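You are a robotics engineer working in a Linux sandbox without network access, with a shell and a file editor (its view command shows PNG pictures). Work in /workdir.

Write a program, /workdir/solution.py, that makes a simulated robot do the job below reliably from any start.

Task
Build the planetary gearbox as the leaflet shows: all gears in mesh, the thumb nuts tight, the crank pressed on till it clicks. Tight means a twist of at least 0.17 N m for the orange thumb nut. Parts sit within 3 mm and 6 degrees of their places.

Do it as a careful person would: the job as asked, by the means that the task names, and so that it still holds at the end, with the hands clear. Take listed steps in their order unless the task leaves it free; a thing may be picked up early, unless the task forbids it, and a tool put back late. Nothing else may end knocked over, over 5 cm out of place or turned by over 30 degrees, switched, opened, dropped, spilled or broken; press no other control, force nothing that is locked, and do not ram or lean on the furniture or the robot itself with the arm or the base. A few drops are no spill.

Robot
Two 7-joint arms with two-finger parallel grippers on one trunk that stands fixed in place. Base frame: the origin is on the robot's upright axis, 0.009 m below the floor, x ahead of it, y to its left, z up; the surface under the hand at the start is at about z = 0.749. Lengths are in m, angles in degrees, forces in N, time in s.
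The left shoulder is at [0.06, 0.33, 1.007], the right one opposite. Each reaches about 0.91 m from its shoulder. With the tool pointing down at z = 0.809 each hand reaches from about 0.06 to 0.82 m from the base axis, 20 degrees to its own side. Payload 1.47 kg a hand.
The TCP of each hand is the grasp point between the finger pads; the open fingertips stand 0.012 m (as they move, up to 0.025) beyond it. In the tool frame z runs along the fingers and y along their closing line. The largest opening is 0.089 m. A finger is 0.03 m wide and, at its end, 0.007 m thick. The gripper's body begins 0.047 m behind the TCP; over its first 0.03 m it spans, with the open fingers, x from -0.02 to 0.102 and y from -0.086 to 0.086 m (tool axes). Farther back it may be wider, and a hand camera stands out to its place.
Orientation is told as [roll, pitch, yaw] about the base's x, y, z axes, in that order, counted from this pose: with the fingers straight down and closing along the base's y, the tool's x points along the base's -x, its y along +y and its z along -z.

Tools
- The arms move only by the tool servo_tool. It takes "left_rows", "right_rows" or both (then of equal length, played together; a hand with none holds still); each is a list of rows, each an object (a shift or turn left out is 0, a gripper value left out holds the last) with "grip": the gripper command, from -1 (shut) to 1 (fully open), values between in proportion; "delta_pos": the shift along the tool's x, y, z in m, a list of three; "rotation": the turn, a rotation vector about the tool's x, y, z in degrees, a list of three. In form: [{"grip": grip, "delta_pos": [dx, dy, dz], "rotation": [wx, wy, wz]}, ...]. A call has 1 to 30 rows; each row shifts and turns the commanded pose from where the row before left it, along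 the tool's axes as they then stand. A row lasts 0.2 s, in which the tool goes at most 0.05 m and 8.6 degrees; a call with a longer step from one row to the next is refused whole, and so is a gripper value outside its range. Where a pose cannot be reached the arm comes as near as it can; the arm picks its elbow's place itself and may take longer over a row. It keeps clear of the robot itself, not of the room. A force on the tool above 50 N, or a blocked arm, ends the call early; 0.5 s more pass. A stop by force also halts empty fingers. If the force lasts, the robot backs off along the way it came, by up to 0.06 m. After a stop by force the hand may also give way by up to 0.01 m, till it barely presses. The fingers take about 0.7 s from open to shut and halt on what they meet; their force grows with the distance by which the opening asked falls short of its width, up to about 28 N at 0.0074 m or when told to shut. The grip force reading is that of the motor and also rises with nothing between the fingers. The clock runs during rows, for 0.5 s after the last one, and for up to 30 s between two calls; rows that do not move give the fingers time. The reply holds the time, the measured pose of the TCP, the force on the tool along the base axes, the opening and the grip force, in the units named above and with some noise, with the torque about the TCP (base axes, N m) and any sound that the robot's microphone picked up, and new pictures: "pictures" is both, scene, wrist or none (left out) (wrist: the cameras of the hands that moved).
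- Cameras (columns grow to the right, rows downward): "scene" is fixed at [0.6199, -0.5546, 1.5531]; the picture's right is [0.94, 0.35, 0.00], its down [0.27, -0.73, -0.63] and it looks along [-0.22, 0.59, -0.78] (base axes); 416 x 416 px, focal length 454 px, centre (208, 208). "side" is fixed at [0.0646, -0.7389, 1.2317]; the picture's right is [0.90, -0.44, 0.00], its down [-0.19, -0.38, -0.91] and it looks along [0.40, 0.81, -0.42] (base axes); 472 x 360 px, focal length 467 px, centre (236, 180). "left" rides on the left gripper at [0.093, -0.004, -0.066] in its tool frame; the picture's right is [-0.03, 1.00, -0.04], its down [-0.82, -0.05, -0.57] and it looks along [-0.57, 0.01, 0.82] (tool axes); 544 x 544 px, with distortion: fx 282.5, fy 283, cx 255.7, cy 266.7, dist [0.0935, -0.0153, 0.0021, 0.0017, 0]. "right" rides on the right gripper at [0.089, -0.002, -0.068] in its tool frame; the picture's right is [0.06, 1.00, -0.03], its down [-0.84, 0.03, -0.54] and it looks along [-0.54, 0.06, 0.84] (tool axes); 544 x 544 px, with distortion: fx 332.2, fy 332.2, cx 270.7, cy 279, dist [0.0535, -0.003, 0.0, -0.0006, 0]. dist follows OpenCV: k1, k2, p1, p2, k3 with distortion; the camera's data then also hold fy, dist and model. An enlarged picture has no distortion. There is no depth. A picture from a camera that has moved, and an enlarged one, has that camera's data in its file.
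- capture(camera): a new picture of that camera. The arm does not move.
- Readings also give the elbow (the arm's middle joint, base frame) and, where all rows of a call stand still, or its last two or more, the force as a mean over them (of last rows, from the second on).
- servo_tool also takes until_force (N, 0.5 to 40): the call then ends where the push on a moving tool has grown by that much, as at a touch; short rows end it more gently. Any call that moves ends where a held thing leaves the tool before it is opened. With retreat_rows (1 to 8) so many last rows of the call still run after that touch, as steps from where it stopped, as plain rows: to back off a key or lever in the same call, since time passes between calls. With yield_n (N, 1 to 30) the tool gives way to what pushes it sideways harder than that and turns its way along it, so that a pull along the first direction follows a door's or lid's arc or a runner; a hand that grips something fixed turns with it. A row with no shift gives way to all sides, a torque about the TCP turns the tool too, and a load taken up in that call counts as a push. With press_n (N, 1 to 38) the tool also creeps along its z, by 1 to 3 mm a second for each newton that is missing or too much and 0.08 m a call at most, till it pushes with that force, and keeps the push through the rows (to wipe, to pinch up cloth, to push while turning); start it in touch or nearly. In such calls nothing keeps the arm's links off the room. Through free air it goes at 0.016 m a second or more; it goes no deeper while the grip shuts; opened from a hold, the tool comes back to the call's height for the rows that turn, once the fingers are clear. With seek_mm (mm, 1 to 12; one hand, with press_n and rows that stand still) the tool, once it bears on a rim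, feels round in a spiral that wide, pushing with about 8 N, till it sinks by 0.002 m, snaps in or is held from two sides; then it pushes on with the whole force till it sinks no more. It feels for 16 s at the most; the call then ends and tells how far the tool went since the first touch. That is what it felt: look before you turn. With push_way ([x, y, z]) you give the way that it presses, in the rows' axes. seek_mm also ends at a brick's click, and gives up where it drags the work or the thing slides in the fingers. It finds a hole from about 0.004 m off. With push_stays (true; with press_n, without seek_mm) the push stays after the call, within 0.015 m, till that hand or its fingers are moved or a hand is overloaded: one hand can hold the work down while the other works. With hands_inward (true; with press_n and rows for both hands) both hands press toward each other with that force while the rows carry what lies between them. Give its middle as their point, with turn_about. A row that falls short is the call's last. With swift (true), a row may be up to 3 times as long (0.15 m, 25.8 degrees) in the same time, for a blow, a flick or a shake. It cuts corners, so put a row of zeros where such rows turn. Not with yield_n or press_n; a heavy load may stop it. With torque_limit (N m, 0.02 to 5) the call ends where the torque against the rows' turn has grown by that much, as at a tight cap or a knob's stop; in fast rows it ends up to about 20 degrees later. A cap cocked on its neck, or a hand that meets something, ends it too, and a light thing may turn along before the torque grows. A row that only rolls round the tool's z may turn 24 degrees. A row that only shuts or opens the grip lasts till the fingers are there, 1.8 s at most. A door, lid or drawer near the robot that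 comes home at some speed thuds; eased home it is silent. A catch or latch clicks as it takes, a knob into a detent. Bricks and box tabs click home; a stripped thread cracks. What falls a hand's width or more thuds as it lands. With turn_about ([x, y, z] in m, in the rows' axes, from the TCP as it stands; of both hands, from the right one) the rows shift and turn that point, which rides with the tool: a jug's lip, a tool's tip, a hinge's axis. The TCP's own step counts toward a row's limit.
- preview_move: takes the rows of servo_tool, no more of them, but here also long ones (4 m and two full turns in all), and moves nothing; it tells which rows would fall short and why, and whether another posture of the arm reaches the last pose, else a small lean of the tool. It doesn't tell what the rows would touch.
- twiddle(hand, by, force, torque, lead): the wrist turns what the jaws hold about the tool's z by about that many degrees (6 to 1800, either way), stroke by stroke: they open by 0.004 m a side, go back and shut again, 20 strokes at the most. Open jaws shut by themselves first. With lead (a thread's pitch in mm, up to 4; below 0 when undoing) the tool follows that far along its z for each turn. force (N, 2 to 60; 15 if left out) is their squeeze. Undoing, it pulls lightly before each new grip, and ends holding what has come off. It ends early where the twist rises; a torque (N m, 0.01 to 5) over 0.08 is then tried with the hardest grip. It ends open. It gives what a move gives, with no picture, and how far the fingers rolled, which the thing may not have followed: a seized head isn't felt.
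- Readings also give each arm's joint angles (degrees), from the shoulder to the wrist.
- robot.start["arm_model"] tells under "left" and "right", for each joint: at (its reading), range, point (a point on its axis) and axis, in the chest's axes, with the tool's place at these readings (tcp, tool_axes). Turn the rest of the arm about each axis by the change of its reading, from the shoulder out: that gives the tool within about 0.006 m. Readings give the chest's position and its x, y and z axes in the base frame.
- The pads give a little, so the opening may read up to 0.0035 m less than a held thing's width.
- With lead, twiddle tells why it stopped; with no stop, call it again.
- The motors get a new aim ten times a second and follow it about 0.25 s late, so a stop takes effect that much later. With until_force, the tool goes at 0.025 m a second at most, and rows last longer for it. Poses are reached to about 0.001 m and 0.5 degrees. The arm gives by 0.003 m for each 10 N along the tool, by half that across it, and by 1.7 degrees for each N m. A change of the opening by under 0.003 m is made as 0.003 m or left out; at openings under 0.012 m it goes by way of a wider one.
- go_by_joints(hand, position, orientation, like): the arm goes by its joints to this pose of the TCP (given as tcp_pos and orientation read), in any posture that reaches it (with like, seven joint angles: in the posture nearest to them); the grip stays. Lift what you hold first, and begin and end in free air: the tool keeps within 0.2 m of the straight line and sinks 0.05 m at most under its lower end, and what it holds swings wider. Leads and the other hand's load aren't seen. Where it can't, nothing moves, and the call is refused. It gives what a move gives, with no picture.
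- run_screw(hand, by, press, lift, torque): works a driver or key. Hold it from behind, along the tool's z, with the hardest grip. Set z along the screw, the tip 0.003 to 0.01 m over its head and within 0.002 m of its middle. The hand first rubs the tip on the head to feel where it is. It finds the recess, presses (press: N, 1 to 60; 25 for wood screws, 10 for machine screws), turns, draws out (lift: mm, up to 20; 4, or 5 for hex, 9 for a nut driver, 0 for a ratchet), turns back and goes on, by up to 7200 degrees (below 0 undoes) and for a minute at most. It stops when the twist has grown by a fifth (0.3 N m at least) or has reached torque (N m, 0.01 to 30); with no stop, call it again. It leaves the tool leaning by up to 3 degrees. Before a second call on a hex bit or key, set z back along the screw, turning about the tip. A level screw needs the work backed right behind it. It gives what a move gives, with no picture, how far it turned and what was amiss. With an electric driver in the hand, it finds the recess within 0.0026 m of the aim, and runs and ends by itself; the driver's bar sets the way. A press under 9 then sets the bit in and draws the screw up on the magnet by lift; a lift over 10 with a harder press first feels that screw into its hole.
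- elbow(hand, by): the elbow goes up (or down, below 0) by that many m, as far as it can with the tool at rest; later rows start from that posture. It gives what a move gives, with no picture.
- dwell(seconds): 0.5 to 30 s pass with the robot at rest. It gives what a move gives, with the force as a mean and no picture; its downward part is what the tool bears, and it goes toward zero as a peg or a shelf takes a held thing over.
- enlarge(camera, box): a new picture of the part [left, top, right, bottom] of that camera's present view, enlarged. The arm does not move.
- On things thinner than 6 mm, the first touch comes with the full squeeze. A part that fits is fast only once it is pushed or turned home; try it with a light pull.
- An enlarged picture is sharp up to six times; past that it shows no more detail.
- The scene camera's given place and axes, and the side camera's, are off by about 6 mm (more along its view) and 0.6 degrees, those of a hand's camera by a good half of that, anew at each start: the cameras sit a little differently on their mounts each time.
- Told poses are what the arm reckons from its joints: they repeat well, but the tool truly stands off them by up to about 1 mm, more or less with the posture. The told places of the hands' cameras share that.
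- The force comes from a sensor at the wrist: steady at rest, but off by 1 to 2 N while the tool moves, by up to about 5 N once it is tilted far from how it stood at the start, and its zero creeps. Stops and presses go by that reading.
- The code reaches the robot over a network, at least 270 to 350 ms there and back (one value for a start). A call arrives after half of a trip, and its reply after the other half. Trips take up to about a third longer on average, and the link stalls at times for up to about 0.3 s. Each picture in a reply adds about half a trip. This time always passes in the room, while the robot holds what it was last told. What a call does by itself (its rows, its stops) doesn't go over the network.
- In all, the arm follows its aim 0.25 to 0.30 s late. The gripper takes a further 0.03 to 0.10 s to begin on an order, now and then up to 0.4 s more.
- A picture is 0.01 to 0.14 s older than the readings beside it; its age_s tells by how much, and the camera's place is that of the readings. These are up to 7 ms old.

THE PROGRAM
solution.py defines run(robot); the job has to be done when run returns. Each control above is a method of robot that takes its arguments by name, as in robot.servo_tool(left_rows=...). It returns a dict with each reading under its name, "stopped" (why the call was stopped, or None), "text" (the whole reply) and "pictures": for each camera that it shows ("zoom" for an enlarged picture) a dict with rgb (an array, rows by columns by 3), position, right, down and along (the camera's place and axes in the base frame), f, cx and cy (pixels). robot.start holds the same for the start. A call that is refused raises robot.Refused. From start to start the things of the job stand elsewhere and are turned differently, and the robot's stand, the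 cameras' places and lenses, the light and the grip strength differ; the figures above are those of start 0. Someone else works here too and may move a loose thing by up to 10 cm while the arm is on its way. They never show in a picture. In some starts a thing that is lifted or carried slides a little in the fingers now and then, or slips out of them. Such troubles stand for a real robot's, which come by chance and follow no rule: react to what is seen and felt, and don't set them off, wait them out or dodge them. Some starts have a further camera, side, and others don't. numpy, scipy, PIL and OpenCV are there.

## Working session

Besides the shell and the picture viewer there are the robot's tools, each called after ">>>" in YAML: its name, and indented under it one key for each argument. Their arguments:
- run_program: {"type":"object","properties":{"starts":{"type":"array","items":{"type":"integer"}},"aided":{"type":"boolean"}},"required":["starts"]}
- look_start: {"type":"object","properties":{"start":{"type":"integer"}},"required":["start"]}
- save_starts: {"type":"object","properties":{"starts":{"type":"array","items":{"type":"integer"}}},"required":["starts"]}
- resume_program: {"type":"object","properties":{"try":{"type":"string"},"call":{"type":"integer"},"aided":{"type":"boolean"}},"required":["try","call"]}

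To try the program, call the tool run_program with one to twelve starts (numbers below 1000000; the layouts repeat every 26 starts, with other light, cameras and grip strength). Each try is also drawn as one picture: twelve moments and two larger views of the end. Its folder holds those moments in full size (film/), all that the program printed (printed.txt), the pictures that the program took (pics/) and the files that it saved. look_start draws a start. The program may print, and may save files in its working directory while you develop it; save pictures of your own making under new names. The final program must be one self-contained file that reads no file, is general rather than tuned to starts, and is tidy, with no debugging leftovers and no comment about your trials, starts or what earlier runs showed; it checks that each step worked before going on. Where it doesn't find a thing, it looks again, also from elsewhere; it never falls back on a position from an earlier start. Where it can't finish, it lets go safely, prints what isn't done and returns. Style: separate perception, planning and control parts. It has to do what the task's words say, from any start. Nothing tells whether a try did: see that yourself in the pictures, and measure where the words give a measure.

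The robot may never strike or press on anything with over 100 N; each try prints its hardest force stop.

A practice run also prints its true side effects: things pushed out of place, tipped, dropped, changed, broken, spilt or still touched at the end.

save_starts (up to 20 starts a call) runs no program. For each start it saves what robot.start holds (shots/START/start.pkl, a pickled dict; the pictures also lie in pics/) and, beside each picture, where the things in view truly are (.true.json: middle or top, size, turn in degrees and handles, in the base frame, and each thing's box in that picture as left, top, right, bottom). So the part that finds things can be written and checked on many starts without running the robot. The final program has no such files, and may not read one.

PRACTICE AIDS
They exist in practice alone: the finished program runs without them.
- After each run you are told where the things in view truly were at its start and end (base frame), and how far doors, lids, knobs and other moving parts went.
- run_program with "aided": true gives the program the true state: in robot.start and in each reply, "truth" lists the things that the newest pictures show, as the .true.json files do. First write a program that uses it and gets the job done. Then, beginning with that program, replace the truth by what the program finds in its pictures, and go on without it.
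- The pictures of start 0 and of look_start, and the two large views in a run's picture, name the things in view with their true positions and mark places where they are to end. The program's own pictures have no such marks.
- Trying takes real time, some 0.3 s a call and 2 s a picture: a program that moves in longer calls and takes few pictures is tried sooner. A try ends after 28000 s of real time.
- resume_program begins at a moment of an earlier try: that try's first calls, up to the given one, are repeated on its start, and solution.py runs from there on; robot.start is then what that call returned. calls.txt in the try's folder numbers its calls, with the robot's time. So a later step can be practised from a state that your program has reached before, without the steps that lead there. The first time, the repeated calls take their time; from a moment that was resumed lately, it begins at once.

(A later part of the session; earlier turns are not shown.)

```bash
cd /workdir && cat src/40_survey.py
```

```text
# ----------------------------------------------------------------------------------------------------------------
# Perception: the bench as a whole
# ----------------------------------------------------------------------------------------------------------------

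BENCH_LOW, BENCH_HIGH = np.array([0.12, -0.86, 0.70]), np.array([1.14, 0.86, 1.08])
CELL = 1.5 * MM
CONTRAST = {RED: 0.08, TEAL: 0.12, YELLOW: 0.15, WHITE: 0.2}

Patch = namedtuple('Patch', 'tint middle radius')


def cover(view, things):
    """The pixels that the things cover."""
    mask = np.zeros(view.rgb.shape[:2], np.uint8)
    for thing in things:
        for solid in thing.shape.solids:
            pixels = np.clip(view.project(apply(thing.pose, solid.corners)), -5000, 5000)
            cv2.fillConvexPoly(mask, cv2.convexHull(pixels.astype(np.int32)), 1)
    return mask


def hand_mask(view):
    return cv2.dilate(cover(view, [view.hand]), np.ones((25, 25))) > 0


def stereo_points(first, second):
    """Points on whatever has a pattern, from two views that were taken side by side."""
    left, right = (first, second) if first.local(second.eye)[0] > 0 else (second, first)
    baseline = right.eye - left.eye
    down = unit(np.cross(left.camera[:3, 2], baseline))
    axes = np.c_[unit(baseline), down, np.cross(unit(baseline), down)]
    lens = np.array([[left.focal, 0, left.centre[0]], [0, left.focal, left.centre[1]], [0, 0, 1]])
    greys, masks, margin = [], [], 128
    for view in (left, right):
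        warp = lens @ axes.T @ view.camera[:3, :3] @ inverse(lens)
        grey = cv2.warpPerspective(np.sqrt(255 * view.rgb.mean(axis=2)), warp, tuple(view.size),
                                   borderMode=cv2.BORDER_REPLICATE)
        greys.append(np.pad(grey.round().astype(np.uint8), ((0, 0), (margin, 0))))
        masks.append(hand_mask(view))
    matcher = cv2.StereoSGBM_create(0, margin, 7, P1=300, P2=1500, disp12MaxDiff=1, preFilterCap=31,
                                    uniquenessRatio=20, speckleWindowSize=300, speckleRange=1)
    disparity = matcher.compute(*greys)[:, margin:] / 16
    rows, columns = np.indices(disparity.shape, dtype=np.float32)
    sources = (columns - disparity).astype(np.float32)
    slopes = [cv2.Sobel(grey[:, margin:], cv2.CV_32F, 1, 0) for grey in greys]
    mine, other = slopes[0], cv2.remap(slopes[1] * ~masks[1], sources, rows, cv2.INTER_LINEAR)
    likeness = 2 * cv2.blur(mine * other, (11, 11)) / (cv2.blur(mine ** 2 + other ** 2, (11, 11)) + 20)
    good = (disparity > 8) & (sources > 3) & (likeness > 0.85) & (np.abs(mine) > 16) & ~masks[0]
    local = np.c_[columns[good], rows[good], np.ones(good.sum())] @ inverse(lens).T
    points = left.eye + local * (left.focal * length(baseline) / disparity[good, None]) @ axes.T
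    return points[np.all((points > BENCH_LOW) & (points < BENCH_HIGH), axis=1)]


def commonest_height(points):
    counts, edges = np.histogram(points[:, 2], np.arange(BENCH_LOW[2], BENCH_LOW[2] + 0.1, 2 * MM))
    return edges[np.convolve(counts, np.hanning(9), 'same').argmax()]


class PlanView:
    """A view redrawn as seen from straight above the bench."""

    def __init__(self, view, table):
        xs, ys = (np.arange(BENCH_LOW[axis], BENCH_HIGH[axis], CELL) for axis in (0, 1))
        self.view = view
        self.points = np.stack(np.broadcast_arrays(xs[:, None], ys[None], table + 10 * MM), axis=-1)
        self.pixels = view.project(self.points).astype(np.float32)
        self.rgb = cv2.remap(view.rgb, self.pixels, None, cv2.INTER_LINEAR, borderMode=cv2.BORDER_REFLECT)

    def open_cells(self, known):
        """The cells that are in view and covered neither by the hand nor by one of the known things."""
        covered = cv2.dilate(cover(self.view, known), np.ones((9, 9))) | hand_mask(self.view)
        return cv2.remap(1 - covered, self.pixels, None, cv2.INTER_NEAREST)

    def dark_disc(self, radius, seen):
        """Where a disc of this radius is most evenly darker than what lies round it, if anywhere."""
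        light = cv2.GaussianBlur(tint_strength(self.rgb, PLAIN), (0, 0), 1)
        light[seen == 0], votes = np.nan, 0.0
        for angle in range(0, 360, 10):
            inner, outer = (np.roll(light, -np.round(polar(radius + step, angle) / CELL).astype(int), (0, 1))
                            for step in (-8 * MM, 14 * MM))
            votes = votes + np.nan_to_num(np.clip((outer - inner) / 0.3, -1, 1)) / 36
        votes = cv2.GaussianBlur(votes, (0, 0), 2)
        best = np.unravel_index(votes.argmax(), votes.shape)
        return [Patch(PLAIN, self.points[best], radius)] if votes[best] > 0.35 else []

    def tinted(self, tint, seen):
        """The patches that have clearly more of a tint than what lies round them."""
        strength = tint_strength(self.rgb, tint)
        offset = 3 if tint == WHITE else -1
        background = cv2.medianBlur(np.uint8(np.clip((strength - offset) * 90, 0, 255)), 71) / 90 + offset
        mask = seen & (strength - background > CONTRAST[tint])
        if tint == WHITE:
            mask &= tint_strength(self.rgb, PLAIN) - strength < 0.2
        mask = cv2.morphologyEx(mask, cv2.MORPH_CLOSE, np.ones((3, 3)))
        contours = cv2.findContours(mask, cv2.RETR_EXTERNAL, cv2.CHAIN_APPROX_SIMPLE)[0]
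        circles = [cv2.minEnclosingCircle(contour) for contour in contours
                   if cv2.contourArea(cv2.convexHull(contour)) * CELL ** 2 > 40 * MM ** 2]
        return [Patch(tint, self.points[round(row), round(column)], radius * CELL)
                for (column, row), radius in circles]

    def patches(self, tint, known):
        seen = self.open_cells(known)
        return self.dark_disc(BASE.footprint, seen) if tint == PLAIN else self.tinted(tint, seen)


def could_be(patch, shape):
    return patch.tint == shape.tint and 0.55 * shape.footprint < patch.radius < 2.2 * shape.radius


def identify(view, patch, shapes, floor, tumbled, others=()):
    """Which of the shapes suits a patch best, and its fit. A tumbled part may lie any way up; which way is told by
    its outline and by its having to rest on the floor."""
    options = []
    for shape in shapes:
        for tilt in (0, *(RESTS.get(shape, ()) if tumbled or shape is CRANK else ())):
            guesses = all_turns(shape, shift([*patch.middle[:2], floor]) @ lying(shape, tilt))
            radius = abs(patch.radius - shape.footprint) + 0.2 * shape.radius + 8 * MM
            fit = locate(view, shape, guesses, radius, resting(4 * MM, 5 if tilt else 0), others)
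            afloat = max(abs(Part(shape, fit.pose).bottom - floor) - 2 * MM, 0) * tumbled
            options.append((fit.score - tilt_of(fit.pose) / 2000 - afloat / (25 * MM), shape, fit))
    return max(options, key=lambda option: option[0])[1:]


def likely_places(views, shape, known, base):
    """Points over the base at which all views show a shape's tint where no known part accounts for it."""
    grid = np.mgrid[-0.11:0.11:2 * MM, -0.11:0.11:2 * MM, 2 * MM:0.11:2 * MM].reshape(3, -1).T
    grid, votes = place_of(base.pose) + grid[length(grid[:, :2]) < 0.11], 0.0
    for view in views:
        strength, explained = tint_strength(view.rgb, shape.tint), 0
        for part in sorted(known, key=lambda part: part.bottom):
            explained = np.where(cover(view, [part]), part.shape.tint == shape.tint, explained)
        fresh = strength > np.median(strength[cover(view, [base]) > 0]) + 2 * CONTRAST[shape.tint]
        fresh &= (cv2.dilate(np.uint8(explained), np.ones((7, 7))) == 0) & ~hand_mask(view)
        density = cv2.GaussianBlur(np.float32(fresh), (0, 0), 0.5 * shape.radius / view.pixel_size(base.middle))
        columns, rows = np.clip(view.project(grid).round().astype(int), 0, view.size - 1).T
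        votes = votes + np.sqrt(density[rows, columns])
    for _ in range(3):
        best = grid[votes.argmax()]
        yield best
        votes[length(grid - best) < min(1.5 * shape.radius, 0.025)] = 0


def fit_freely(views, shape, guesses, others):
    """The best fit to all views of a shape that may lie any way, starting from the guesses that suit each view."""
    spread, fits = np.array([0.02, 0.02, 0.02, 30, 30, 30]), []
    for view in views:
        for rough in search(view, shape, guesses, 0.3 * shape.radius + 3 * MM, others)[:4]:
            fits.append(refine(views, shape, rough.pose, spread, others=others, radius=4 * MM))
    fits.sort(key=lambda fit: -fit.score)
    return max((refine(views, shape, fit.pose, spread, others=others) for fit in fits[:3]), key=lambda fit: fit.score)


def calibrate(views, points):
    """The camera's error on its mount, and the true place of one point that each view has measured."""
    seen = np.array([view.local(point) for view, point in zip(views, points)])

    def misses(values):
        error = shift(values[:3] * MM) @ turn(*values[3:6])
        off = np.array([apply(inverse(view.camera @ error), values[6:] * MM) for view in views]) - seen
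        in_depth = unit(seen) * (off * unit(seen)).sum(axis=1)[:, None]
        return np.r_[(off - 0.85 * in_depth).ravel() / (0.15 * MM), values[:3] / 5, values[3:6] / 0.5]

    values = least_squares(misses, np.r_[np.zeros(6), np.mean(points, axis=0) / MM]).x
    values = least_squares(misses, values, loss='soft_l1').x
    return shift(values[:3] * MM) @ turn(*values[3:6]), values[6:] * MM, np.std(misses(values))


class Bench:
    """What is known of the bench: its height, the things of the kit, and points on everything else."""

    def __init__(self):
        self.table = None
        self.parts = []
        self.built = []
        self.clutter = np.empty((0, 3))
        self.extent = None
        self.last_seen = []

    @property
    def base(self):
        return self.all(BASE)[0]

    @property
    def landmark(self):
        """The part that shows best how the gearbox stands."""
        return (self.fitted(BRIDGE) + self.fitted(RING) + [self.base])[0]

    def all(self, shape):
        return [part for part in self.parts if part.shape is shape]

    def fitted(self, shape):
        return [part for part in self.built if part.shape is shape]

    def loose(self, shape=None):
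        return [part for part in self.parts if not part.host and part.shape is not BASE and shape in (None, part.shape)]

    def missing(self):
        return [shape for shape, count in KIT.items() if len(self.all(shape)) < count]

    def near(self, point, radius, but=None):
        return [part for part in self.parts
                if part is not but and length((part.middle - point)[:2]) < radius + part.shape.radius]

    def left_over(self):
        counts = {shape: count - len(self.fitted(shape)) for shape, count in KIT.items() if shape is not BASE}
        return ', '.join(f'{count} x {shape.name}' for shape, count in counts.items() if count)

    def is_astray(self, part):
        """Whether a loose part lies on the gearbox or leans on it."""
        return part is not self.base and length((part.cloud - self.base.middle)[:, :2]).min() < BASE.footprint - 2 * MM

    def margin(self, points):
        """How far points lie inside the area over which the kit was laid out."""
        return -(points[..., :2] @ self.extent[:, :2].T + self.extent[:, 2]).max(axis=-1)

    def is_screened(self, eye, point):
        """Whether the clutter stands at a point or between it and the eye."""
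        return distance_to_segment(self.clutter, eye, point).min(initial=1) < 12 * MM

    def add(self, part):
        """Takes note of a part if its like is missing and no other is known in its place. Tells whether it did."""
        is_new = part.shape in self.missing() and not any(
            part.clashes_with(other) for other in self.parts if other.shape.tint == part.shape.tint)
        if is_new:
            self.parts.append(part)
        return is_new

    def lay_down(self, part):
        """Takes it that a part lies on the bench, unless it is so high that another may be under it."""
        if part.bottom < self.table + 5 * MM:
            part.pose = raised(part.pose, self.table - part.bottom)

    def lose(self, part, point):
        """Takes note that a part has to be looked for. The base can't go far and is measured anew anyway."""
        if part is not self.base:
            self.parts.remove(part)
            self.last_seen.append(np.r_[point[:2], self.table])

    def settle(self, part, seat):
        """Takes note that a part is built in. It sits on its pin, so its place tells where its host now stands."""
        self.put(seat.host, shift((place_of(part.pose) - seat.point) * [1, 1, 0]) @ seat.host.pose)
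        part.pose, part.host = level(seat.point, yaw_of(part.pose)), seat.host
        self.built.append(part)

    def put(self, part, pose):
        """Gives a part a new pose, and with it all that rides on it."""
        for rider in self.parts:
            if rider.host is part:
                self.put(rider, pose @ inverse(part.pose) @ rider.pose)
        part.pose = pose

    def set_table(self, height):
        for part in self.parts:
            part.pose = raised(part.pose, height - self.table)
        self.table = height

    def take_stock(self, points):
        """Keeps the points that belong to no part as clutter, and the area over which the parts lie as safe ground."""
        clouds = np.vstack([part.cloud for part in self.parts])
        self.extent = ConvexHull(clouds[:, :2]).equations
        points = points[points[:, 2] > self.table + 15 * MM]
        points = points[cKDTree(clouds * [1, 1, 0.5]).query(points * [1, 1, 0.5])[0] > 22 * MM]
        crowd = cKDTree(points)
        tops = thinned(points, 10 * MM)
        tops = tops[crowd.query_ball_point(tops, 12 * MM, return_length=True) > 25]
        columns = np.vstack([tops - depth * UP for depth in np.arange(0, 0.35, 0.02)])
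        self.clutter = thinned(columns[columns[:, 2] > self.table], 15 * MM)
```

```bash
cd /workdir && W=200 dev/L 055_211 884 917 "fit.*crank|LOOK|^[0-9/]+ +servo" | tail -48; grep -E "servo r|go_by r|PARK" runs/055_start211/log.txt | tail -14 | cut -c1-250; grep -n "RESTS" -A3 src/20_models.py | head -20; grep -n "CRANK = " -A8 src/20_models.py; grep -n "def lying" -A10 src/*.py
```

```text
886 fit crank (533.1 -122.0 -0.7 y-60.8 t0.0) d [1.9 18. -0.7] dy-60.8 s0.26
886 fit crank (544.4 -158.4 6.6 y115.4 t87.2) d [13.1 -33.4 -3.4] dy115.4 s0.24
886 fit crank (528.8 -128.8 6.9 y-62.2 t83.1) d [-2.5 26.2 -3.2] dy-62.2 s0.23
887 r 17 [603.9 -141.8 247.] [-0.2 -0.1 -161.3] F [0. 0. -0.1] g0.0
890 fit crank (530.7 -119.0 3.4 y-89.1 t0.0) d [11.5 18. 3.4] dy-89.1 s0.24
890 fit crank (535.5 -114.6 11.6 y-43.1 t84.1) d [16.2 7.4 1.6] dy-43.1 s0.28
890 fit crank (523.4 -119.4 8.4 y-85.5 t82.7) d [4.1 32.6 -1.6] dy-85.5 s0.25
891 r 17 [518.9 -245.3 245.9] [-0.2 -0.1 78.6] F [0.1 0.2 -0.4] g0.0
894 fit crank (530.6 -113.2 -4.2 y-68.6 t0.0) d [5.4 23.8 -4.2] dy-68.6 s0.27
894 fit crank (507.6 -132.3 10.9 y-6.1 t88.9) d [-17.6 -10.3 0.9] dy-6.1 s0.34
894 fit crank (524.6 -121.7 10.0 y-60.7 t89.0) d [-0.7 30.3 -0.] dy-60.7 s0.13
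895 r 19 [399.9 -129.3 376.5] [0.1 19.9 179.9] F [-0.1 -0.1 -0.3] g0.0
897 fit crank (532.5 -117.5 -7.8 y-66.9 t0.0) d [13.3 19.5 -7.8] dy-66.9 s0.44
897 fit crank (538.4 -152.8 6.4 y113.9 t88.5) d [19.2 -30.8 -3.6] dy113.9 s0.26
897 fit crank (551.8 -147.2 4.1 y114.2 t89.4) d [32.6 4.8 -5.9] dy114.2 s0.30
898 r 6 [620.6 -130.4 376.3] [-0.1 34.8 179.9] F [-0.2 0.2 -0.6] g0.0
900 r 7 [620.2 -400.2 376.8] [0.3 35.1 -179.6] F [0.6 0.4 -0.6] g0.0
902 fit crank (530.7 -123.7 7.4 y-69.5 t0.0) d [9.9 16.3 7.4] dy-69.5 s0.46
902 fit crank (535.9 -161.3 11.4 y113.1 t86.8) d [15.2 -36.3 1.4] dy113.1 s0.27
902 fit crank (523.3 -128.6 10.4 y-67.2 t85.1) d [2.5 26.4 0.4] dy-67.2 s0.25
903 r 6 [399.6 -399.5 376.5] [-0.1 20.1 -179.9] F [0. 0.1 -0.9] g0.0
905 fit crank (530.2 -114.5 -4.7 y-68.0 t0.0) d [11. 22.5 -4.7] dy-68.0 s0.23
905 fit crank (508.1 -130.8 7.0 y-8.8 t81.0) d [-11.1 -8.8 -3.] dy-8.8 s0.34
905 fit crank (523.9 -121.2 8.3 y-62.0 t89.1) d [4.6 30.8 -1.7] dy-62.0 s0.14
906 r 6 [299.4 -499.4 376.6] [-0.1 0.3 -150.1] F [-0.3 -0.3 -0.2] g0.0
907 l 10 [400. 129.1 376.7] [0.1 19.7 -180.] F [0.5 1. -0.9] T-0.05 g33.3
909 fit crank (526.4 -112.5 10.6 y-67.1 t0.0) d [5.7 27.5 10.6] dy-67.1 s0.35
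909 fit crank (537.0 -157.9 11.5 y111.4 t89.7) d [16.3 -32.9 1.5] dy111.4 s0.29
909 fit crank (549.6 -153.0 9.2 y105.7 t88.0) d [28.9 2. -0.8] dy105.7 s0.26
910 l 6 [619.3 129.8 377.4] [0.1 34.7 -179.9] F [0.5 0.1 -1.1] g33.3
912 fit crank (529.7 -120.9 3.0 y-82.3 t0.0) d [13.5 19.1 3.] dy-82.3 s0.23
912 fit crank (531.7 -156.6 12.1 y104.9 t89.0) d [15.4 -31.6 2.1] dy104.9 s0.15
912 fit crank (522.8 -122.3 8.7 y-77.6 t87.0) d [6.6 32.7 -1.3] dy-77.6 s0.27
913 l 7 [620.4 400. 376.9] [-0.2 34.9 179.7] F [0.7 0.1 -0.7] g33.3
915 l 6 [399.6 399.6 377.3] [0. 20.2 -180.] F [0.7 0.2 -0.9] g33.3
916 LOOK_ROUND [0.5 -0. 0.8] 0.1150 ((-140, 0), (-50, 0), (50, 0), (140, 20)
917 l 27 [427.4 -26.9 215.8] [-0.1 0.3 -0.8] F [0.6 0.4 -0.5] g33.3
1311/2466 PARK right
1312/2471      servo r 6  [ 299.2 -499.9  376.9] [  -0.1    0.1 -150.2] F [ 0.   0.7 -0.6] T0.02 gap0.0 J -150 -82 33 114 49 135 -136
1363/2591 PARK left
1365/2597      servo r 10  [ 400.1 -129.7  376.1] [  0.2  20.2 179.8] F [-0.2  0.3 -1. ] T0.01 gap0.0 J -118 -105 9 116 90 154 -33
1368/2601      servo r 6  [ 620.1 -130.2  376.7] [  0.   34.7 179.9] F [ 0.   1.1 -0.2] T-0.06 gap0.0 J -125 -106 24 102 121 123 -14
1370/2603      servo r 7  [ 620.1 -400.   376.2] [  -0.1   35.1 -179.8] F [-0.3  0.2 -1.1] T0.01 gap0.0 J -144 -98 36 110 120 125 -46
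1373/2607      servo r 6  [ 400.3 -400.   376.5] [  0.1  20.3 180. ] F [ 0.2  0.  -0.9] T0.01 gap0.0 J -144 -95 22 123 76 147 -80
1376/2612      servo r 7  [ 400.5 -129.5  376.5] [   0.1   19.8 -179.9] F [ 0.5  0.5 -0.7] T0.00 gap0.0 J -120 -105 8 116 91 156 -33
1380/2616      servo r 6  [ 619.7 -130.9  376.6] [ -0.3  34.7 179.8] F [-0.2  0.  -1.1] T0.03 gap0.0 J -126 -106 23 102 123 125 -13
1385/2623      servo r 7  [ 620.4 -400.3  376.9] [   0.    35.  -179.7] F [-0.1  0.5 -0.6] T-0.02 gap0.0 J -145 -99 35 110 121 127 -45
1389/2628      servo r 6  [ 400.2 -399.2  376.2] [ -0.2  20.3 179.8] F [ 0.1  0.4 -0.8] T0.00 gap0.0 J -146 -96 20 123 77 150 -81
1392/2628 PARK right
1393/2633      servo r 6  [ 299.6 -500.3  377. ] [  -0.1    0.1 -150.1] F [ 0.   0.4 -1. ] T0.02 gap0.0 J -149 -82 33 114 49 134 -135
1449/2758 PARK left
166:RESTS = {PLANET: (90, 142, 180), SUN: (90, 114), SPACER: (90,), NUT: (90, 180), CRANK: (90, -90),
167-         CARRIER: (180,), BEARING: (90,)}
168-
169-
161:SUN, SPACER, BRIDGE, NUT, CRANK = sun_shape(), spacer_shape(), bridge_shape(), nut_shape(), crank_shape()
162-KIT = {BASE: 1, BEARING: 5, CARRIER: 1, RING: 1, PLANET: 3, SUN: 1, SPACER: 3, BRIDGE: 1, NUT: 3, CRANK: 1}
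163-TWO_FACED = (BEARING, SPACER)
164-
165-# The turns about its own x by which a part can come to rest.
166-RESTS = {PLANET: (90, 142, 180), SUN: (90, 114), SPACER: (90,), NUT: (90, 180), CRANK: (90, -90),
167-         CARRIER: (180,), BEARING: (90,)}
168-
169-
src/20_models.py:255:def lying(shape, tilt):
src/20_models.py-256-    """The pose of a shape that rests on the plane z = 0 with this tilt, its middle over the origin."""
src/20_models.py-257-    pose = turn(x=tilt) @ turn(z=15 if tilt and shape.period == 30 else 0) @ shift(-shape.middle)
src/20_models.py-258-    return raised(pose, -apply(pose, shape.corners)[:, 2].min())
src/20_models.py-259-
src/20_models.py-260-
```

```bash
cd /workdir && python3 dev/show.py 055_start211 885-902; grep -n "def crank_shape" -A14 src/20_models.py; grep -n "RESTS\|lying(" src/*.py; grep -n "CRANK" src/50* src/60* src/65*; grep -E "servo r|go_by r" runs/055_start211/log.txt | awk '{n=split($0,a," J "); split($1,c,"/"); if (c[1]>=868 && c[1]<1320) print c[1], $5,$6,$7,$8, "J", a[2]}' | cut -c1-90 | awk 'NR<=45'
```

```text
146:def crank_shape():
147-    solids = [turned(RED, [(9.6, 0), (10, 0.4), (10, 13.1), (9.2, 14.1)]), bar(RED, 0, 0, 38, 6, 9.1),
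148-              turned(RED, [(7.5, 0), (7.5, 9.1), (6.05, 10.6)], (38, 0)),
149-              turned(RED, [(6.05, 10.6), (7.3, 27), (6.6, 28.7), (4.5, 30)], (38, 0))]
150-    return Shape('crank', RED, 360, solids, [Circle(5.1, 0, facing=-1)])
151-
152-
153-def tip_shape(name, radius, point):
154-    """The end of a pin."""
155-    return Shape(name, PLAIN, 0, [turned(PLAIN, [(radius, 0), (radius, 12.1), (point, 14)], facets=24)],
156-                 [Circle(point, 14)])
157-
158-
159-PIN, STUD = tip_shape('pin', 3.8, 2.6), tip_shape('stud', 3, 2)
160-BASE, BEARING, CARRIER, RING, PLANET = base_shape(), bearing_shape(), carrier_shape(), ring_shape(), planet_shape()
src/20_models.py:166:RESTS = {PLANET: (90, 142, 180), SUN: (90, 114), SPACER: (90,), NUT: (90, 180), CRANK: (90, -90),
src/20_models.py:255:def lying(shape, tilt):
src/40_survey.py:115:        for tilt in (0, *(RESTS.get(shape, ()) if tumbled or shape is CRANK else ())):
src/40_survey.py:116:            guesses = all_turns(shape, shift([*patch.middle[:2], floor]) @ lying(shape, tilt))
src/65_leaflet.py:39:        if self.shape in (BEARING, SPACER, NUT, CRANK):
src/65_leaflet.py:106:    yield Seat(bench, CRANK, sun, AXIS, shaft_top, 70.1, catch=71.1, pin=PIN)
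868 [ 548.7 -170.3 107. J 15 17 3 116 -1 47 99
869 [ 555.1 -228.3 70.7] J 10 19 1 120 0 41 90
870 {'until_force': 4} [ 555.3 J 10 24 1 120 0 36 90
871 [ 555.3 -227.8 28.7] J 11 24 1 120 -1 35 91
873 [ 531. -167.9 133. J 16 12 3 119 -1 50 102
874 [487.8 -61.8 211.2] [ J 24 7 9 110 -2 62 107
876 [455. -40.9 213.3] [ J 26 -8 10 134 2 33 -2
878 [504.9 -5. 210.9] [ J 26 16 11 99 -3 65 2
880 [444.7 -9.1 210.7] [ J 18 7 23 111 -3 62 -104
883 [ 471.8 -120.2 246.2] J 11 -2 16 116 1 66 -113
887 [ 603.9 -141.8 247. J 14 20 6 87 -2 73 2
891 [ 518.9 -245.3 245.9] J 15 -2 -4 115 0 66 112
895 [ 399.9 -129.3 376.5] J 39 -29 -2 124 -14 69 41
898 [ 620.6 -130.4 376.3] J 32 -1 -8 106 -19 44 33
900 [ 620.2 -400.2 376.8] J 21 -9 -28 115 0 38 -8
903 [ 399.6 -399.5 376.5] J 15 -44 -19 133 -13 70 1
906 [ 299.4 -499.4 376.6] J 20 -45 -32 121 -22 98 -38
953 [ 399.8 -129.5 376.8] J 20 -30 13 125 -5 68 33
956 [ 620.7 -130.5 376.7] J 12 -1 12 106 -19 44 34
958 [ 620.5 -399.7 376.5] J 2 -8 -10 115 5 38 -11
961 [ 399.8 -400.3 376.1] J -1 -42 -9 134 -3 68 -8
964 [ 400. -129.2 375.9] J 4 -33 24 125 4 67 26
968 [ 619.5 -129.5 377.4] J -6 -1 29 106 -18 44 33
972 [ 620.2 -399.4 376.9] J -13 -8 5 115 9 39 -14
976 [ 399.8 -399.9 376.8] J -17 -41 2 133 7 68 -17
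980 [ 299.7 -499.7 376.9] J -14 -36 -14 122 -8 93 -56
1033 [ 400.7 -130.2 376.3] J -16 -39 36 124 17 70 15
1036 [ 619.5 -127.8 377.5] J -39 -2 62 106 -17 44 32
1038 [ 619.7 -400.3 376.2] J -39 -9 28 115 15 40 -18
1041 [ 399.7 -400.2 376.1] J -38 -43 15 133 20 72 -29
1044 [ 399.9 -129.5 376. J -34 -50 44 123 32 77 3
1048 [ 619.4 -129.5 377. J -72 -28 81 105 26 46 4
1053 [ 620.1 -399.3 376.6] J -67 -14 53 114 27 42 -26
1057 [ 400. -400.1 376.3] J -56 -48 25 132 31 77 -39
1061 [ 300.1 -500.1 376.9] J -55 -35 13 122 7 93 -74
1115 [ 400.6 -130.7 377.3] J -52 -65 46 121 48 89 -11
1118 [ 620.4 -129.9 377. J -82 -55 72 102 59 63 -14
1120 [ 620.3 -400. 376.8] J -97 -37 69 110 57 58 -44
1123 [ 399.6 -400.1 376.1] J -76 -56 33 130 43 87 -50
1126 [ 400.2 -130.9 376.9] J -63 -76 44 120 57 100 -18
1131 [ 620.3 -130.3 377.2] J -90 -69 64 101 75 77 -19
1136 [ 619.7 -400.1 376.1] J -108 -54 65 109 74 75 -50
1140 [ 399.5 -399.3 376.6] J -90 -64 36 129 51 96 -57
1144 [ 300.1 -500. 376.8] J -91 -45 33 121 23 99 -93
1199 [ 399.7 -129.3 376.2] J -78 -87 37 118 67 116 -25
```

View /workdir/v/a.png

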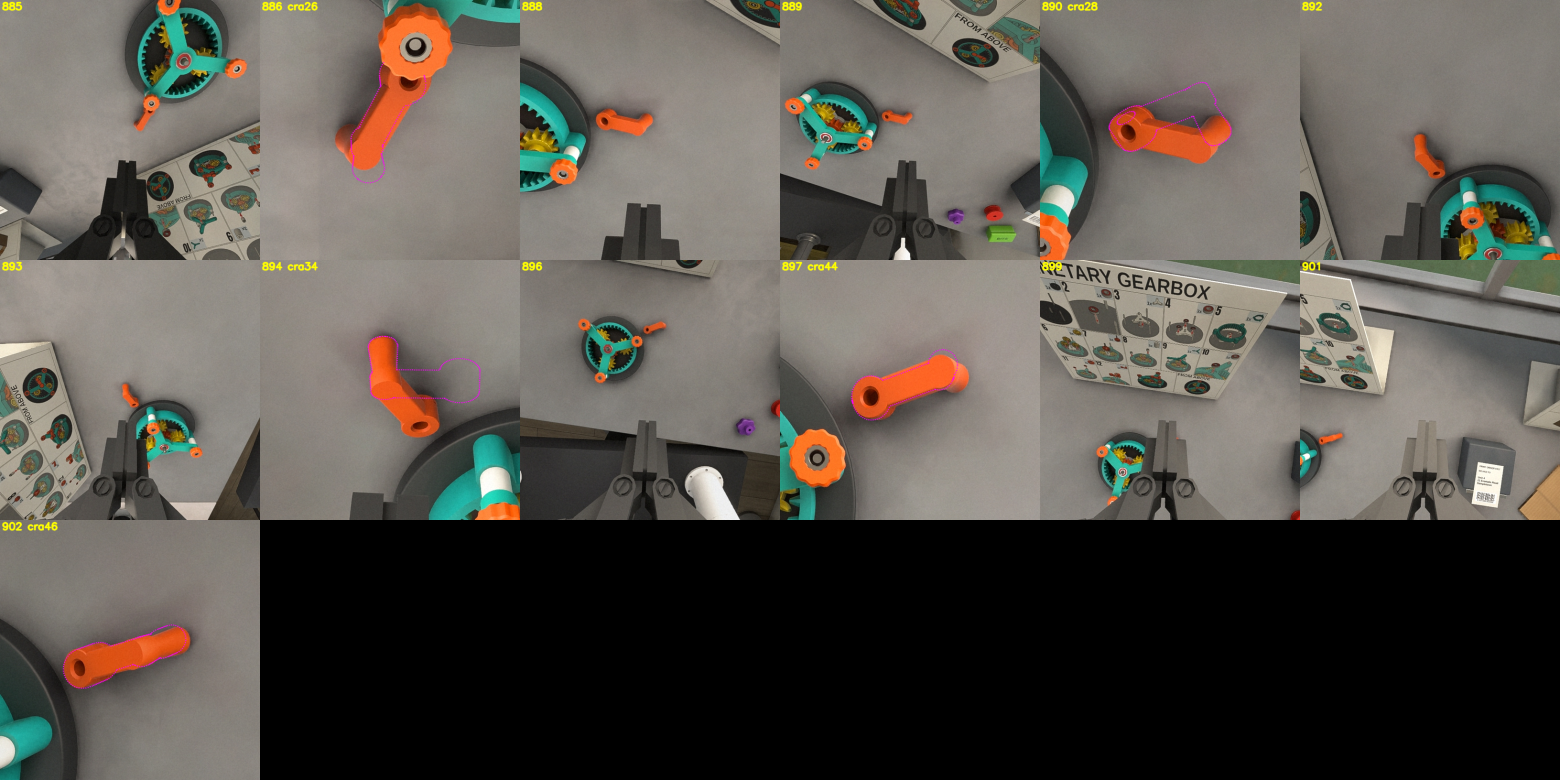

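```bash
cd /workdir && cat src/60_plan.py
```

```text
# ----------------------------------------------------------------------------------------------------------------
# Planning: grasps, places to set things down, viewpoints and routes
# ----------------------------------------------------------------------------------------------------------------

Grasp = namedtuple('Grasp', 'tool width cost')  # tool is the hand's pose in the frame of the part
Transfer = namedtuple('Transfer', 'cost reach grasp opening goal')
Haul = namedtuple('Haul', 'part transfer pull ground blocking')  # ground is the points over which the rake passes

STRAIGHT, LEANING, FOR_RIGHTING, FOR_RAKING = (0,), (0, 15, 25, 35, 45, 55, -15), (-10, -17, -25), (25, 40, 50, 55)
WIDEST_LEAN = 57
NOWHERE = np.empty((0, 3))


def grasps_over(floor, posed, hold, leans, thorough):
    """The ways to shut the jaws on a hold with their closing line level and their tips just at a floor.
    posed is the part's pose above the plane from which the floor is counted."""
    contacts = apply(posed, [np.r_[hold.at, z] * MM for z in np.linspace(hold.low, hold.high, 8)])
    tip, lines = fingertip(hold.width * MM), np.array(hold.lines) @ posed[:3, :3].T
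    off_centre = thorough or tilt_of(posed) > 1
    for yaw, lean in itertools.product(heading(lines[np.abs(lines[:, 2]) < 0.135]) - 90, leans):
        axes, found = hand_pose(0, yaw, lean), []
        for slide in range(-16, 17, 4 if thorough else 2) if lean or off_centre else (0,):
            point = contacts.mean(axis=0) + slide * MM * toward(yaw)
            point[2] = floor + 15 * MM * abs(axes[2, 0])
            tool = placed(axes, point - tip * axes[:3, 2])
            local = apply(inverse(tool), contacts)
            bite = np.minimum(15 * MM - np.abs(local[:, 0]), tip - local[:, 2]).max()
            if bite > 2.5 * MM:
                cost = hold.drawback + 4 * MM / bite + abs(lean) / 50
                found.append(Grasp(inverse(posed) @ tool, hold.width * MM, cost))
        yield from sorted(found, key=lambda grasp: grasp.cost)[:None if off_centre else 1]


def grasps(part, leans, to_fit=False, thorough=False):
    """The ways to take a part: square to it unless it is much tilted, and square to the bench unless it is level.
    The pads go as low as they may; a thorough list also has the grasps that are shallow or off their middle."""
    tilt, on_floor = tilt_of(part.pose), shift(-np.r_[part.middle[:2], part.bottom]) @ part.pose
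    for hold, short in itertools.product(HOLDS[part.shape], (0, 2.5, 6, 10, 15, 20) if thorough else (0,)):
        if tilt < 50 and not (to_fit and hold.drawback):
            yield from grasps_over((hold.low + short) * MM, np.eye(4), hold, leans, thorough)
        if tilt > 8 and not to_fit:
            yield from grasps_over((1.6 + short) * MM, on_floor, hold, leans, thorough)


def shortfall(grasp):
    """How far from upright a part that is held so stays when the hand leans all it can."""
    return np.degrees(np.arctan2(grasp.tool[2, 0], -grasp.tool[2, 2])) % 360 - WIDEST_LEAN


def righting_grasps(part):
    return [grasp for grasp in grasps(part, FOR_RIGHTING) if abs(grasp.tool[2, 1]) < 0.5 and shortfall(grasp) < 102]


def poised(shape, attitude, grasp):
    """The pose over the origin in which to let go of a part that is turned and held so, as low as the fingers
    allow; and how far the part then falls."""
    foot = apply(attitude, shape.corners)[:, 2].min()
    fingers = apply(attitude @ grasp.tool, box_corners(hand_boxes(grasp.width)))[:, 2].min() - 1 * MM
    return shift(-np.r_[apply(attitude, shape.middle)[:2], min(foot, fingers)]) @ attitude, max(foot - fingers, 0.0)


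def facing(tool, mount, point, distance, slant):
    """The tool moved so that its camera has a point at this distance, and at this angle toward the fingers."""
    return shift(point - apply(tool, place_of(mount) + distance * turn(y=-slant)[:3, 2])) @ tool


def lean_of(tool):
    return np.degrees(np.arctan2(tool[2, 0], -tool[2, 2]))


class Planner:
    def __init__(self, bench, reaches):
        self.bench, self.reaches = bench, reaches
        self.failures = []

    def wariness(self, reach, tool):
        """The cost of a pose for being like one in which something went wrong."""
        return sum(max(0.0, 1 - length(turn_of(inverse(pose) @ tool)) / 50)
                   for failed, pose in self.failures
                   if failed is reach and length((place_of(pose) - place_of(tool))[:2]) < 0.03)

    def obstacles(self, *but):
        """Points on everything that stands on the bench, and the room to be left round each if that can be done."""
        parts = np.vstack([NOWHERE] + [part.cloud for part in self.bench.parts if part not in but])
        return np.vstack([parts, self.bench.clutter]), np.r_[np.zeros(len(parts)), [12 * MM] * len(self.bench.clutter)]

    def in_the_way(self, ground, *but):
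        """The parts that stand on some ground or close beside it."""
        tree = cKDTree(ground[:, :2])
        return [part for part in self.bench.parts if part not in but and tree.query(part.cloud[:, :2])[0].min() < 0.01]

    def clearance(self, reach, tool, boxes, obstacles):
        """How far the hand's boxes and the forearm keep from the obstacles and the bench; fingers may skim it."""
        points, room = obstacles
        slack = np.where(boxes[:, 1, 2] > -0.005, 0, 3 * MM)
        middles, halves = boxes.mean(axis=1), np.ptp(boxes, axis=1) / 2
        undersides = apply(tool, middles)[:, 2] - halves @ np.abs(tool[2, :3]) - slack
        gaps = [0.03 * (undersides.min() > self.bench.table), undersides[slack > 0].min() - self.bench.table]
        close = (np.abs(points[:, :2] - tool[:2, 3]).max(axis=1) < 0.22) & (points[:, 2] > undersides.min() - 0.04)
        local, heights, local_room = apply(inverse(tool), points[close]), points[close, 2], room[close]
        for middle, half, underside, margin in zip(middles, halves, undersides, slack):
            tall = heights > underside - 0.04
            spare = length(np.maximum(np.abs(local[tall] - middle) - half, 0)) - local_room[tall]
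            gaps.append(np.maximum(spare, (spare + 0.7 * local_room[tall]) / 3).min(initial=1) - margin)
        joints = (*reach.joints(tool), apply(tool, [0, 0, -0.2]))
        lowest = min(joint[2] for joint in joints) - reach.GIRTH
        tall = points[points[:, 2] > lowest - 0.03]
        gaps += [distance_to_segment(tall, *link).min(initial=1) - reach.GIRTH for link in itertools.pairwise(joints)]
        return min(*gaps, lowest - self.bench.table)

    def crowding(self, reach, tool, gap, obstacles):
        clearance = self.clearance(reach, tool, hand_boxes(gap), obstacles)
        return (3 * MM / clearance) ** 2 if clearance > 1 * MM else np.inf

    def can_reach(self, part):
        return any(reach.strain(part.pose @ grasp.tool) < np.inf
                   for grasp in grasps(part, LEANING) for reach in self.reaches)

    def picks(self, part, options):
        """The workable ways to pick a part up, as transfers without a goal, the cheapest first."""
        obstacles, found = self.obstacles(part), []
        own = part.cloud, np.zeros(len(part.shape.cloud))
        for grasp, reach in itertools.product(options, self.reaches):
            tool = part.pose @ grasp.tool
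            cost = grasp.cost + reach.strain(tool)
            if cost < np.inf and self.clearance(reach, tool, hand_boxes(grasp.width + 6 * MM), own) > 1 * MM:
                for spare, penalty in ((14 * MM, 0.0), (7 * MM, 0.4)):
                    crowding = self.crowding(reach, tool, grasp.width + spare, obstacles)
                    total = cost + crowding + penalty + self.wariness(reach, tool)
                    found.append(Transfer(total, reach, grasp, grasp.width + spare, None))
                    if crowding < 0.4:
                        break
        return sorted((pick for pick in found if pick.cost < np.inf), key=lambda pick: pick.cost)

    def hindrance(self, pose, options, obstacles):
        """What it takes to get at a part in this pose with one of some grasps."""
        return min([3 * bool(options)] + [
            reach.strain(pose @ grasp.tool) + self.crowding(reach, pose @ grasp.tool, grasp.width + 14 * MM, obstacles)
            for grasp, reach in itertools.product(options, self.reaches)])

    def cheapest(self, part, transfers, next_grasps=()):
        """The best of the transfers, counting what it takes to put the part at the goal and to take it up again with
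        one of the next grasps; None if none will do."""
        obstacles, known, best = self.obstacles(part), {}, None
        for transfer in sorted(transfers, key=lambda transfer: transfer.cost):
            if best and transfer.cost >= best.cost:
                break
            reach, tool, gap = transfer.reach, transfer.goal @ transfer.grasp.tool, transfer.grasp.width + LETTING_GO
            key = reach, gap, (tool.round(4) + 0.0).tobytes()
            if key not in known:
                known[key] = reach.strain(tool)
                if known[key] < np.inf:
                    known[key] += (self.crowding(reach, tool, gap, obstacles) + self.wariness(reach, tool)
                                   + self.hindrance(transfer.goal, next_grasps, obstacles))
            if transfer.cost + known[key] < (best.cost if best else np.inf):
                best = transfer._replace(cost=transfer.cost + known[key])
        return best

    def fitting(self, part, goals, leans=STRAIGHT):
        """The transfer that takes a part straight to one of the goals."""
        picks = self.picks(part, grasps(part, leans, to_fit=True)) if part.upright else []
        return self.cheapest(part, [
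            pick._replace(goal=goal, cost=pick.cost + abs(wrap(yaw_of(goal) - yaw_of(part.pose))) / 1000)
            for pick, goal in itertools.product(picks, goals)])

    def free_spots(self, part, destination, reserved):
        """Free places off some reserved ground from which an arm can take a part to its destination, with costs."""
        low, high, table = BENCH_LOW, BENCH_HIGH, self.bench.table
        grid = np.mgrid[low[0]:high[0]:0.01, low[1]:high[1]:0.01].reshape(2, -1).T
        room = cKDTree(np.vstack([self.obstacles(part)[0], reserved])[:, :2]).query(grid)[0] - part.shape.radius
        usable = (self.bench.margin(grid) > min(part.shape.radius, 0.04)) & (room > 8 * MM)
        usable &= length(grid - part.middle[:2]) > 0.03
        spots = np.c_[grid, np.full(len(grid), table), 0.015 / room][usable]
        handle = length(HOLDS[part.shape][0].at) * MM
        for *spot, cost in thinned(spots[np.argsort(spots[:, 3])], [0.06, 0.06, 1, np.inf]):
            onward = min(reach.ease(spot - handle * toward(reach.bearing(spot))) + reach.ease(destination)
                         + 5 * max(reach.distance(spot) - 0.57, 0) for reach in self.reaches)
            if onward < np.inf:
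                yield spot, cost + 2 * onward + length(spot - part.middle)

    def relay(self, part, spots):
        """The transfer that sets a part down where it is handier: upright if it is nearly so, else as it lies."""
        if tilt_of(part.pose) < 50:
            attitude, options = turn(z=yaw_of(part.pose)), list(grasps(part, STRAIGHT, to_fit=True))
            next_grasps = options[::len(options) // 7 + 1]
        else:
            attitude, next_grasps = part.pose, sorted(righting_grasps(part), key=lambda grasp: grasp.cost)[:2]
        picks = self.picks(part, grasps(part, LEANING)) or self.picks(part, grasps(part, LEANING, thorough=True))
        transfers = []
        for pick in [pick for reach in self.reaches for pick in [pick for pick in picks if pick.reach is reach][:4]]:
            rest, fall = poised(part.shape, attitude, pick.grasp)
            for (spot, cost), yaw in itertools.product(spots, range(-150, 181, 30)):
                goal = level(spot, yaw) @ rest
                cost += abs(yaw) / 500 + fall / (3 * MM) + 1 - goal[:3, 2] @ toward(pick.reach.bearing(spot))
                transfers.append(pick._replace(goal=goal, cost=pick.cost + cost))
        return self.cheapest(part, transfers, next_grasps)

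    def righting(self, part, spots):
        """The transfer that turns a lying part so nearly upright that it settles on its foot, or one that is upside
        down on to its side."""
        picks, transfers = self.picks(part, righting_grasps(part)), []
        for pick in {(pick.reach, pick.grasp.tool.tobytes()): pick for pick in reversed(picks)}.values():
            short = shortfall(pick.grasp)
            tool = hand_pose(0, 180, WIDEST_LEAN + min(short, 0))
            rest, fall = poised(part.shape, tool @ inverse(pick.grasp.tool), pick.grasp)
            if fall < 8 * MM:
                transfers += [pick._replace(goal=level(spot, pick.reach.bearing(spot) + aside) @ rest,
                                            cost=pick.cost + cost + max(short, 0) / 20 + fall / (3 * MM))
                              for (spot, cost), aside in itertools.product(spots, (0, -12, 12))]
        return self.cheapest(part, transfers)

    def handier(self, part, destination, reserved):
        spots = list(self.free_spots(part, destination, reserved))
        lies_free = not part.upright and not self.bench.is_astray(part)
        return (lies_free and self.righting(part, spots)) or self.relay(part, spots)

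    def casts(self, part, picks):
        """The transfers that lay the ring gear round a far part, in sets with the same goal, each with its heading."""
        for reach, aside, veer, play in itertools.product(self.reaches, range(-21, 22, 7), (0, -25, 25), (0.01, 0.004)):
            way = reach.bearing(part.middle) + aside
            centre = part.middle[:2] - polar(RING_BORE * MM - part.shape.footprint - play, way + veer)
            transfers = []
            for pick in (pick for pick in picks if pick.reach is reach):
                goal = level([*centre, self.bench.table + 1.5 * MM], way - heading(pick.grasp.tool[:3, 2]))
                cost = pick.cost + 2 * MM / play + abs(veer) / 100 + reach.strain(goal @ pick.grasp.tool)
                if cost < np.inf:
                    transfers.append(pick._replace(goal=goal, cost=cost))
            if transfers:
                yield sorted(transfers, key=lambda transfer: transfer.cost)[:4], way

    def hauls(self, parts, ring, fixed):
        """The ways to rake a far part into reach with the ring gear held by a lug, past the parts that are fixed."""
        picks = self.picks(ring, [grasp for lug, floor in itertools.product(RING_LUGS, np.arange(3, 14, 1.5) * MM)
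                                  for grasp in grasps_over(floor, np.eye(4), lug, FOR_RAKING, thorough=True)])
        for part in parts:
            for (transfers, way), target in itertools.product(self.casts(part, picks), (0.8, 0.83, 0.85)):
                reach, outline = transfers[0].reach, apply(transfers[0].goal, RING.corners)
                pull = (target - reach.distance(part.middle) - 0.01) * toward(way)
                ground = np.vstack([outline + stage for stage in np.linspace(0, pull, 25)])
                blocking = self.in_the_way(ground, part, ring)
                room = cKDTree(ground).query(self.bench.clutter, distance_upper_bound=0.05)[0].min(initial=1)
                if room < 4 * MM or set(blocking) & set(fixed) or length(part.middle + pull - ring.middle) < 0.12:
                    continue
                obstacles = self.obstacles(part, ring, *blocking)
                for transfer in transfers:
                    tool = transfer.goal @ transfer.grasp.tool
                    cost = transfer.cost + len(blocking) + 8 * MM / room + 5 * target + self.wariness(reach, tool)
                    cost += max(self.crowding(reach, shift(stage) @ tool, transfer.grasp.width, obstacles)
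                                for stage in np.linspace(0, pull, 5))
                    if cost < np.inf:
                        yield Haul(part, transfer._replace(cost=cost), pull, ground, blocking)

    def awkwardness(self, base_pose):
        """The strain of working over the studs of a base that stands so."""
        studs = apply(base_pose, [np.r_[polar(STUD_CIRCLE, angle), STUD_TOP + 30] * MM for angle in THIRDS])
        return sum(min(reach.ease(stud) for reach in self.reaches) for stud in studs)

    def nearer_base(self):
        """Where the base should stand for the arms to reach all its studs, if that isn't where it is."""
        base = self.bench.base
        options = [(self.awkwardness(base.pose), None)]
        if options[0][0] < 0.5:
            return None
        for distance, angle in itertools.product(np.array([1, 2, 3, 4, 6, 8, 12, 16]) / 100, range(100, 261, 20)):
            point = place_of(base.pose) + distance * toward(angle)
            if length((self.bench.clutter - point)[:, :2]).min(initial=1) > BASE.footprint + 0.02:
                blocking = self.in_the_way(BASE.cloud + point, base)
                for yaw in (0, -10, 20):
                    goal = level(point, yaw_of(base.pose) + yaw)
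                    effort = (distance / 0.07) ** 2 + abs(yaw) / 200 + len(blocking) / 4 + 2 * (distance > 0.045)
                    options.append((self.awkwardness(goal) + effort, goal))
        return min(options, key=lambda option: option[0])[1]

    def swing_room(self, reach, tool, gap, part):
        """How far the hand can roll round a part, back and onward from a pose, in steps of the part's period."""
        obstacles, twist = self.obstacles(part), reach.coordinates(tool)[6]

        def is_free(angle):
            pose = tool @ turn(z=angle)
            return abs(twist - angle) < 150 and self.clearance(reach, pose, hand_boxes(gap), obstacles) > 2 * MM

        return [max(itertools.takewhile(is_free, np.arange(1, 11) * way * part.shape.period), key=abs, default=0)
                for way in (-1, 1)]

    def viewpoints(self, reach, mount, point, radius, like, boxes, but=None):
        """Poses from which the hand's camera looks steeply down on a ball, those nearest to a given pose first."""
        obstacles, found = self.obstacles(but), []
        for extra, lean, yaw in itertools.product((0, 0.05, 0.12), (0, 20, 40), range(-160, 181, 20)):
            distance = max(0.17, 2.4 * radius) + extra
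            slant = np.degrees(np.arcsin(radius / distance)) + 4
            tool = hand_pose(0, heading(like[:3, 1]) - 90 + yaw, lean)
            tool = facing(tool, mount, point, distance, slant)
            cost = reach.strain(tool) / 2 + abs(yaw) / 120 + abs(lean - lean_of(like)) / 30 + extra * 8
            if cost < np.inf:
                found.append((cost + self.wariness(reach, tool), tool))
        return (tool for _, tool in sorted(found, key=lambda pair: pair[0])
                if self.clearance(reach, tool, boxes, obstacles) > 15 * MM)

    def round_trip(self, reach, mount, point, boxes):
        """Poses that show the camera a point from all sides and in all parts of its picture."""
        obstacles = self.obstacles()
        for twist, lean, slant, distance in ((-130, 0, 28, 0.21), (-65, 0, 14, 0.19), (0, 25, 35, 0.21),
                                             (0, 0, 25, 0.3), (0, -20, 22, 0.2), (65, 0, 42, 0.24),
                                             (130, 0, 14, 0.19), (130, 0, 40, 0.23)):
            tool = facing(hand_pose(0, reach.bearing(point) + 180 + twist, lean), mount, point, distance, slant)
            if reach.strain(tool) < np.inf and self.clearance(reach, tool, boxes, obstacles) > 12 * MM:
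                yield tool

    def route(self, reach, start, goal, boxes, but=None):
        """The corners of the lowest way up, across and down that keeps clear of everything."""
        obstacles = self.obstacles(but)
        for height in self.bench.table + np.array([0.07, 0.1, 0.13, 0.16, 0.2, 0.25, 0.31, 0.38]):
            first, last = (raised(pose, max(0.0, height - pose[2, 3])) for pose in (start, goal))
            if all(self.clearance(reach, pose, boxes, obstacles) > 12 * MM
                   for pose in (first, *reach.line(first, last, 0.02))):
                break
        return [pose for pose, then in ((first, start), (last, goal)) if pose[2, 3] > then[2, 3] + 1 * MM] + [goal]
```

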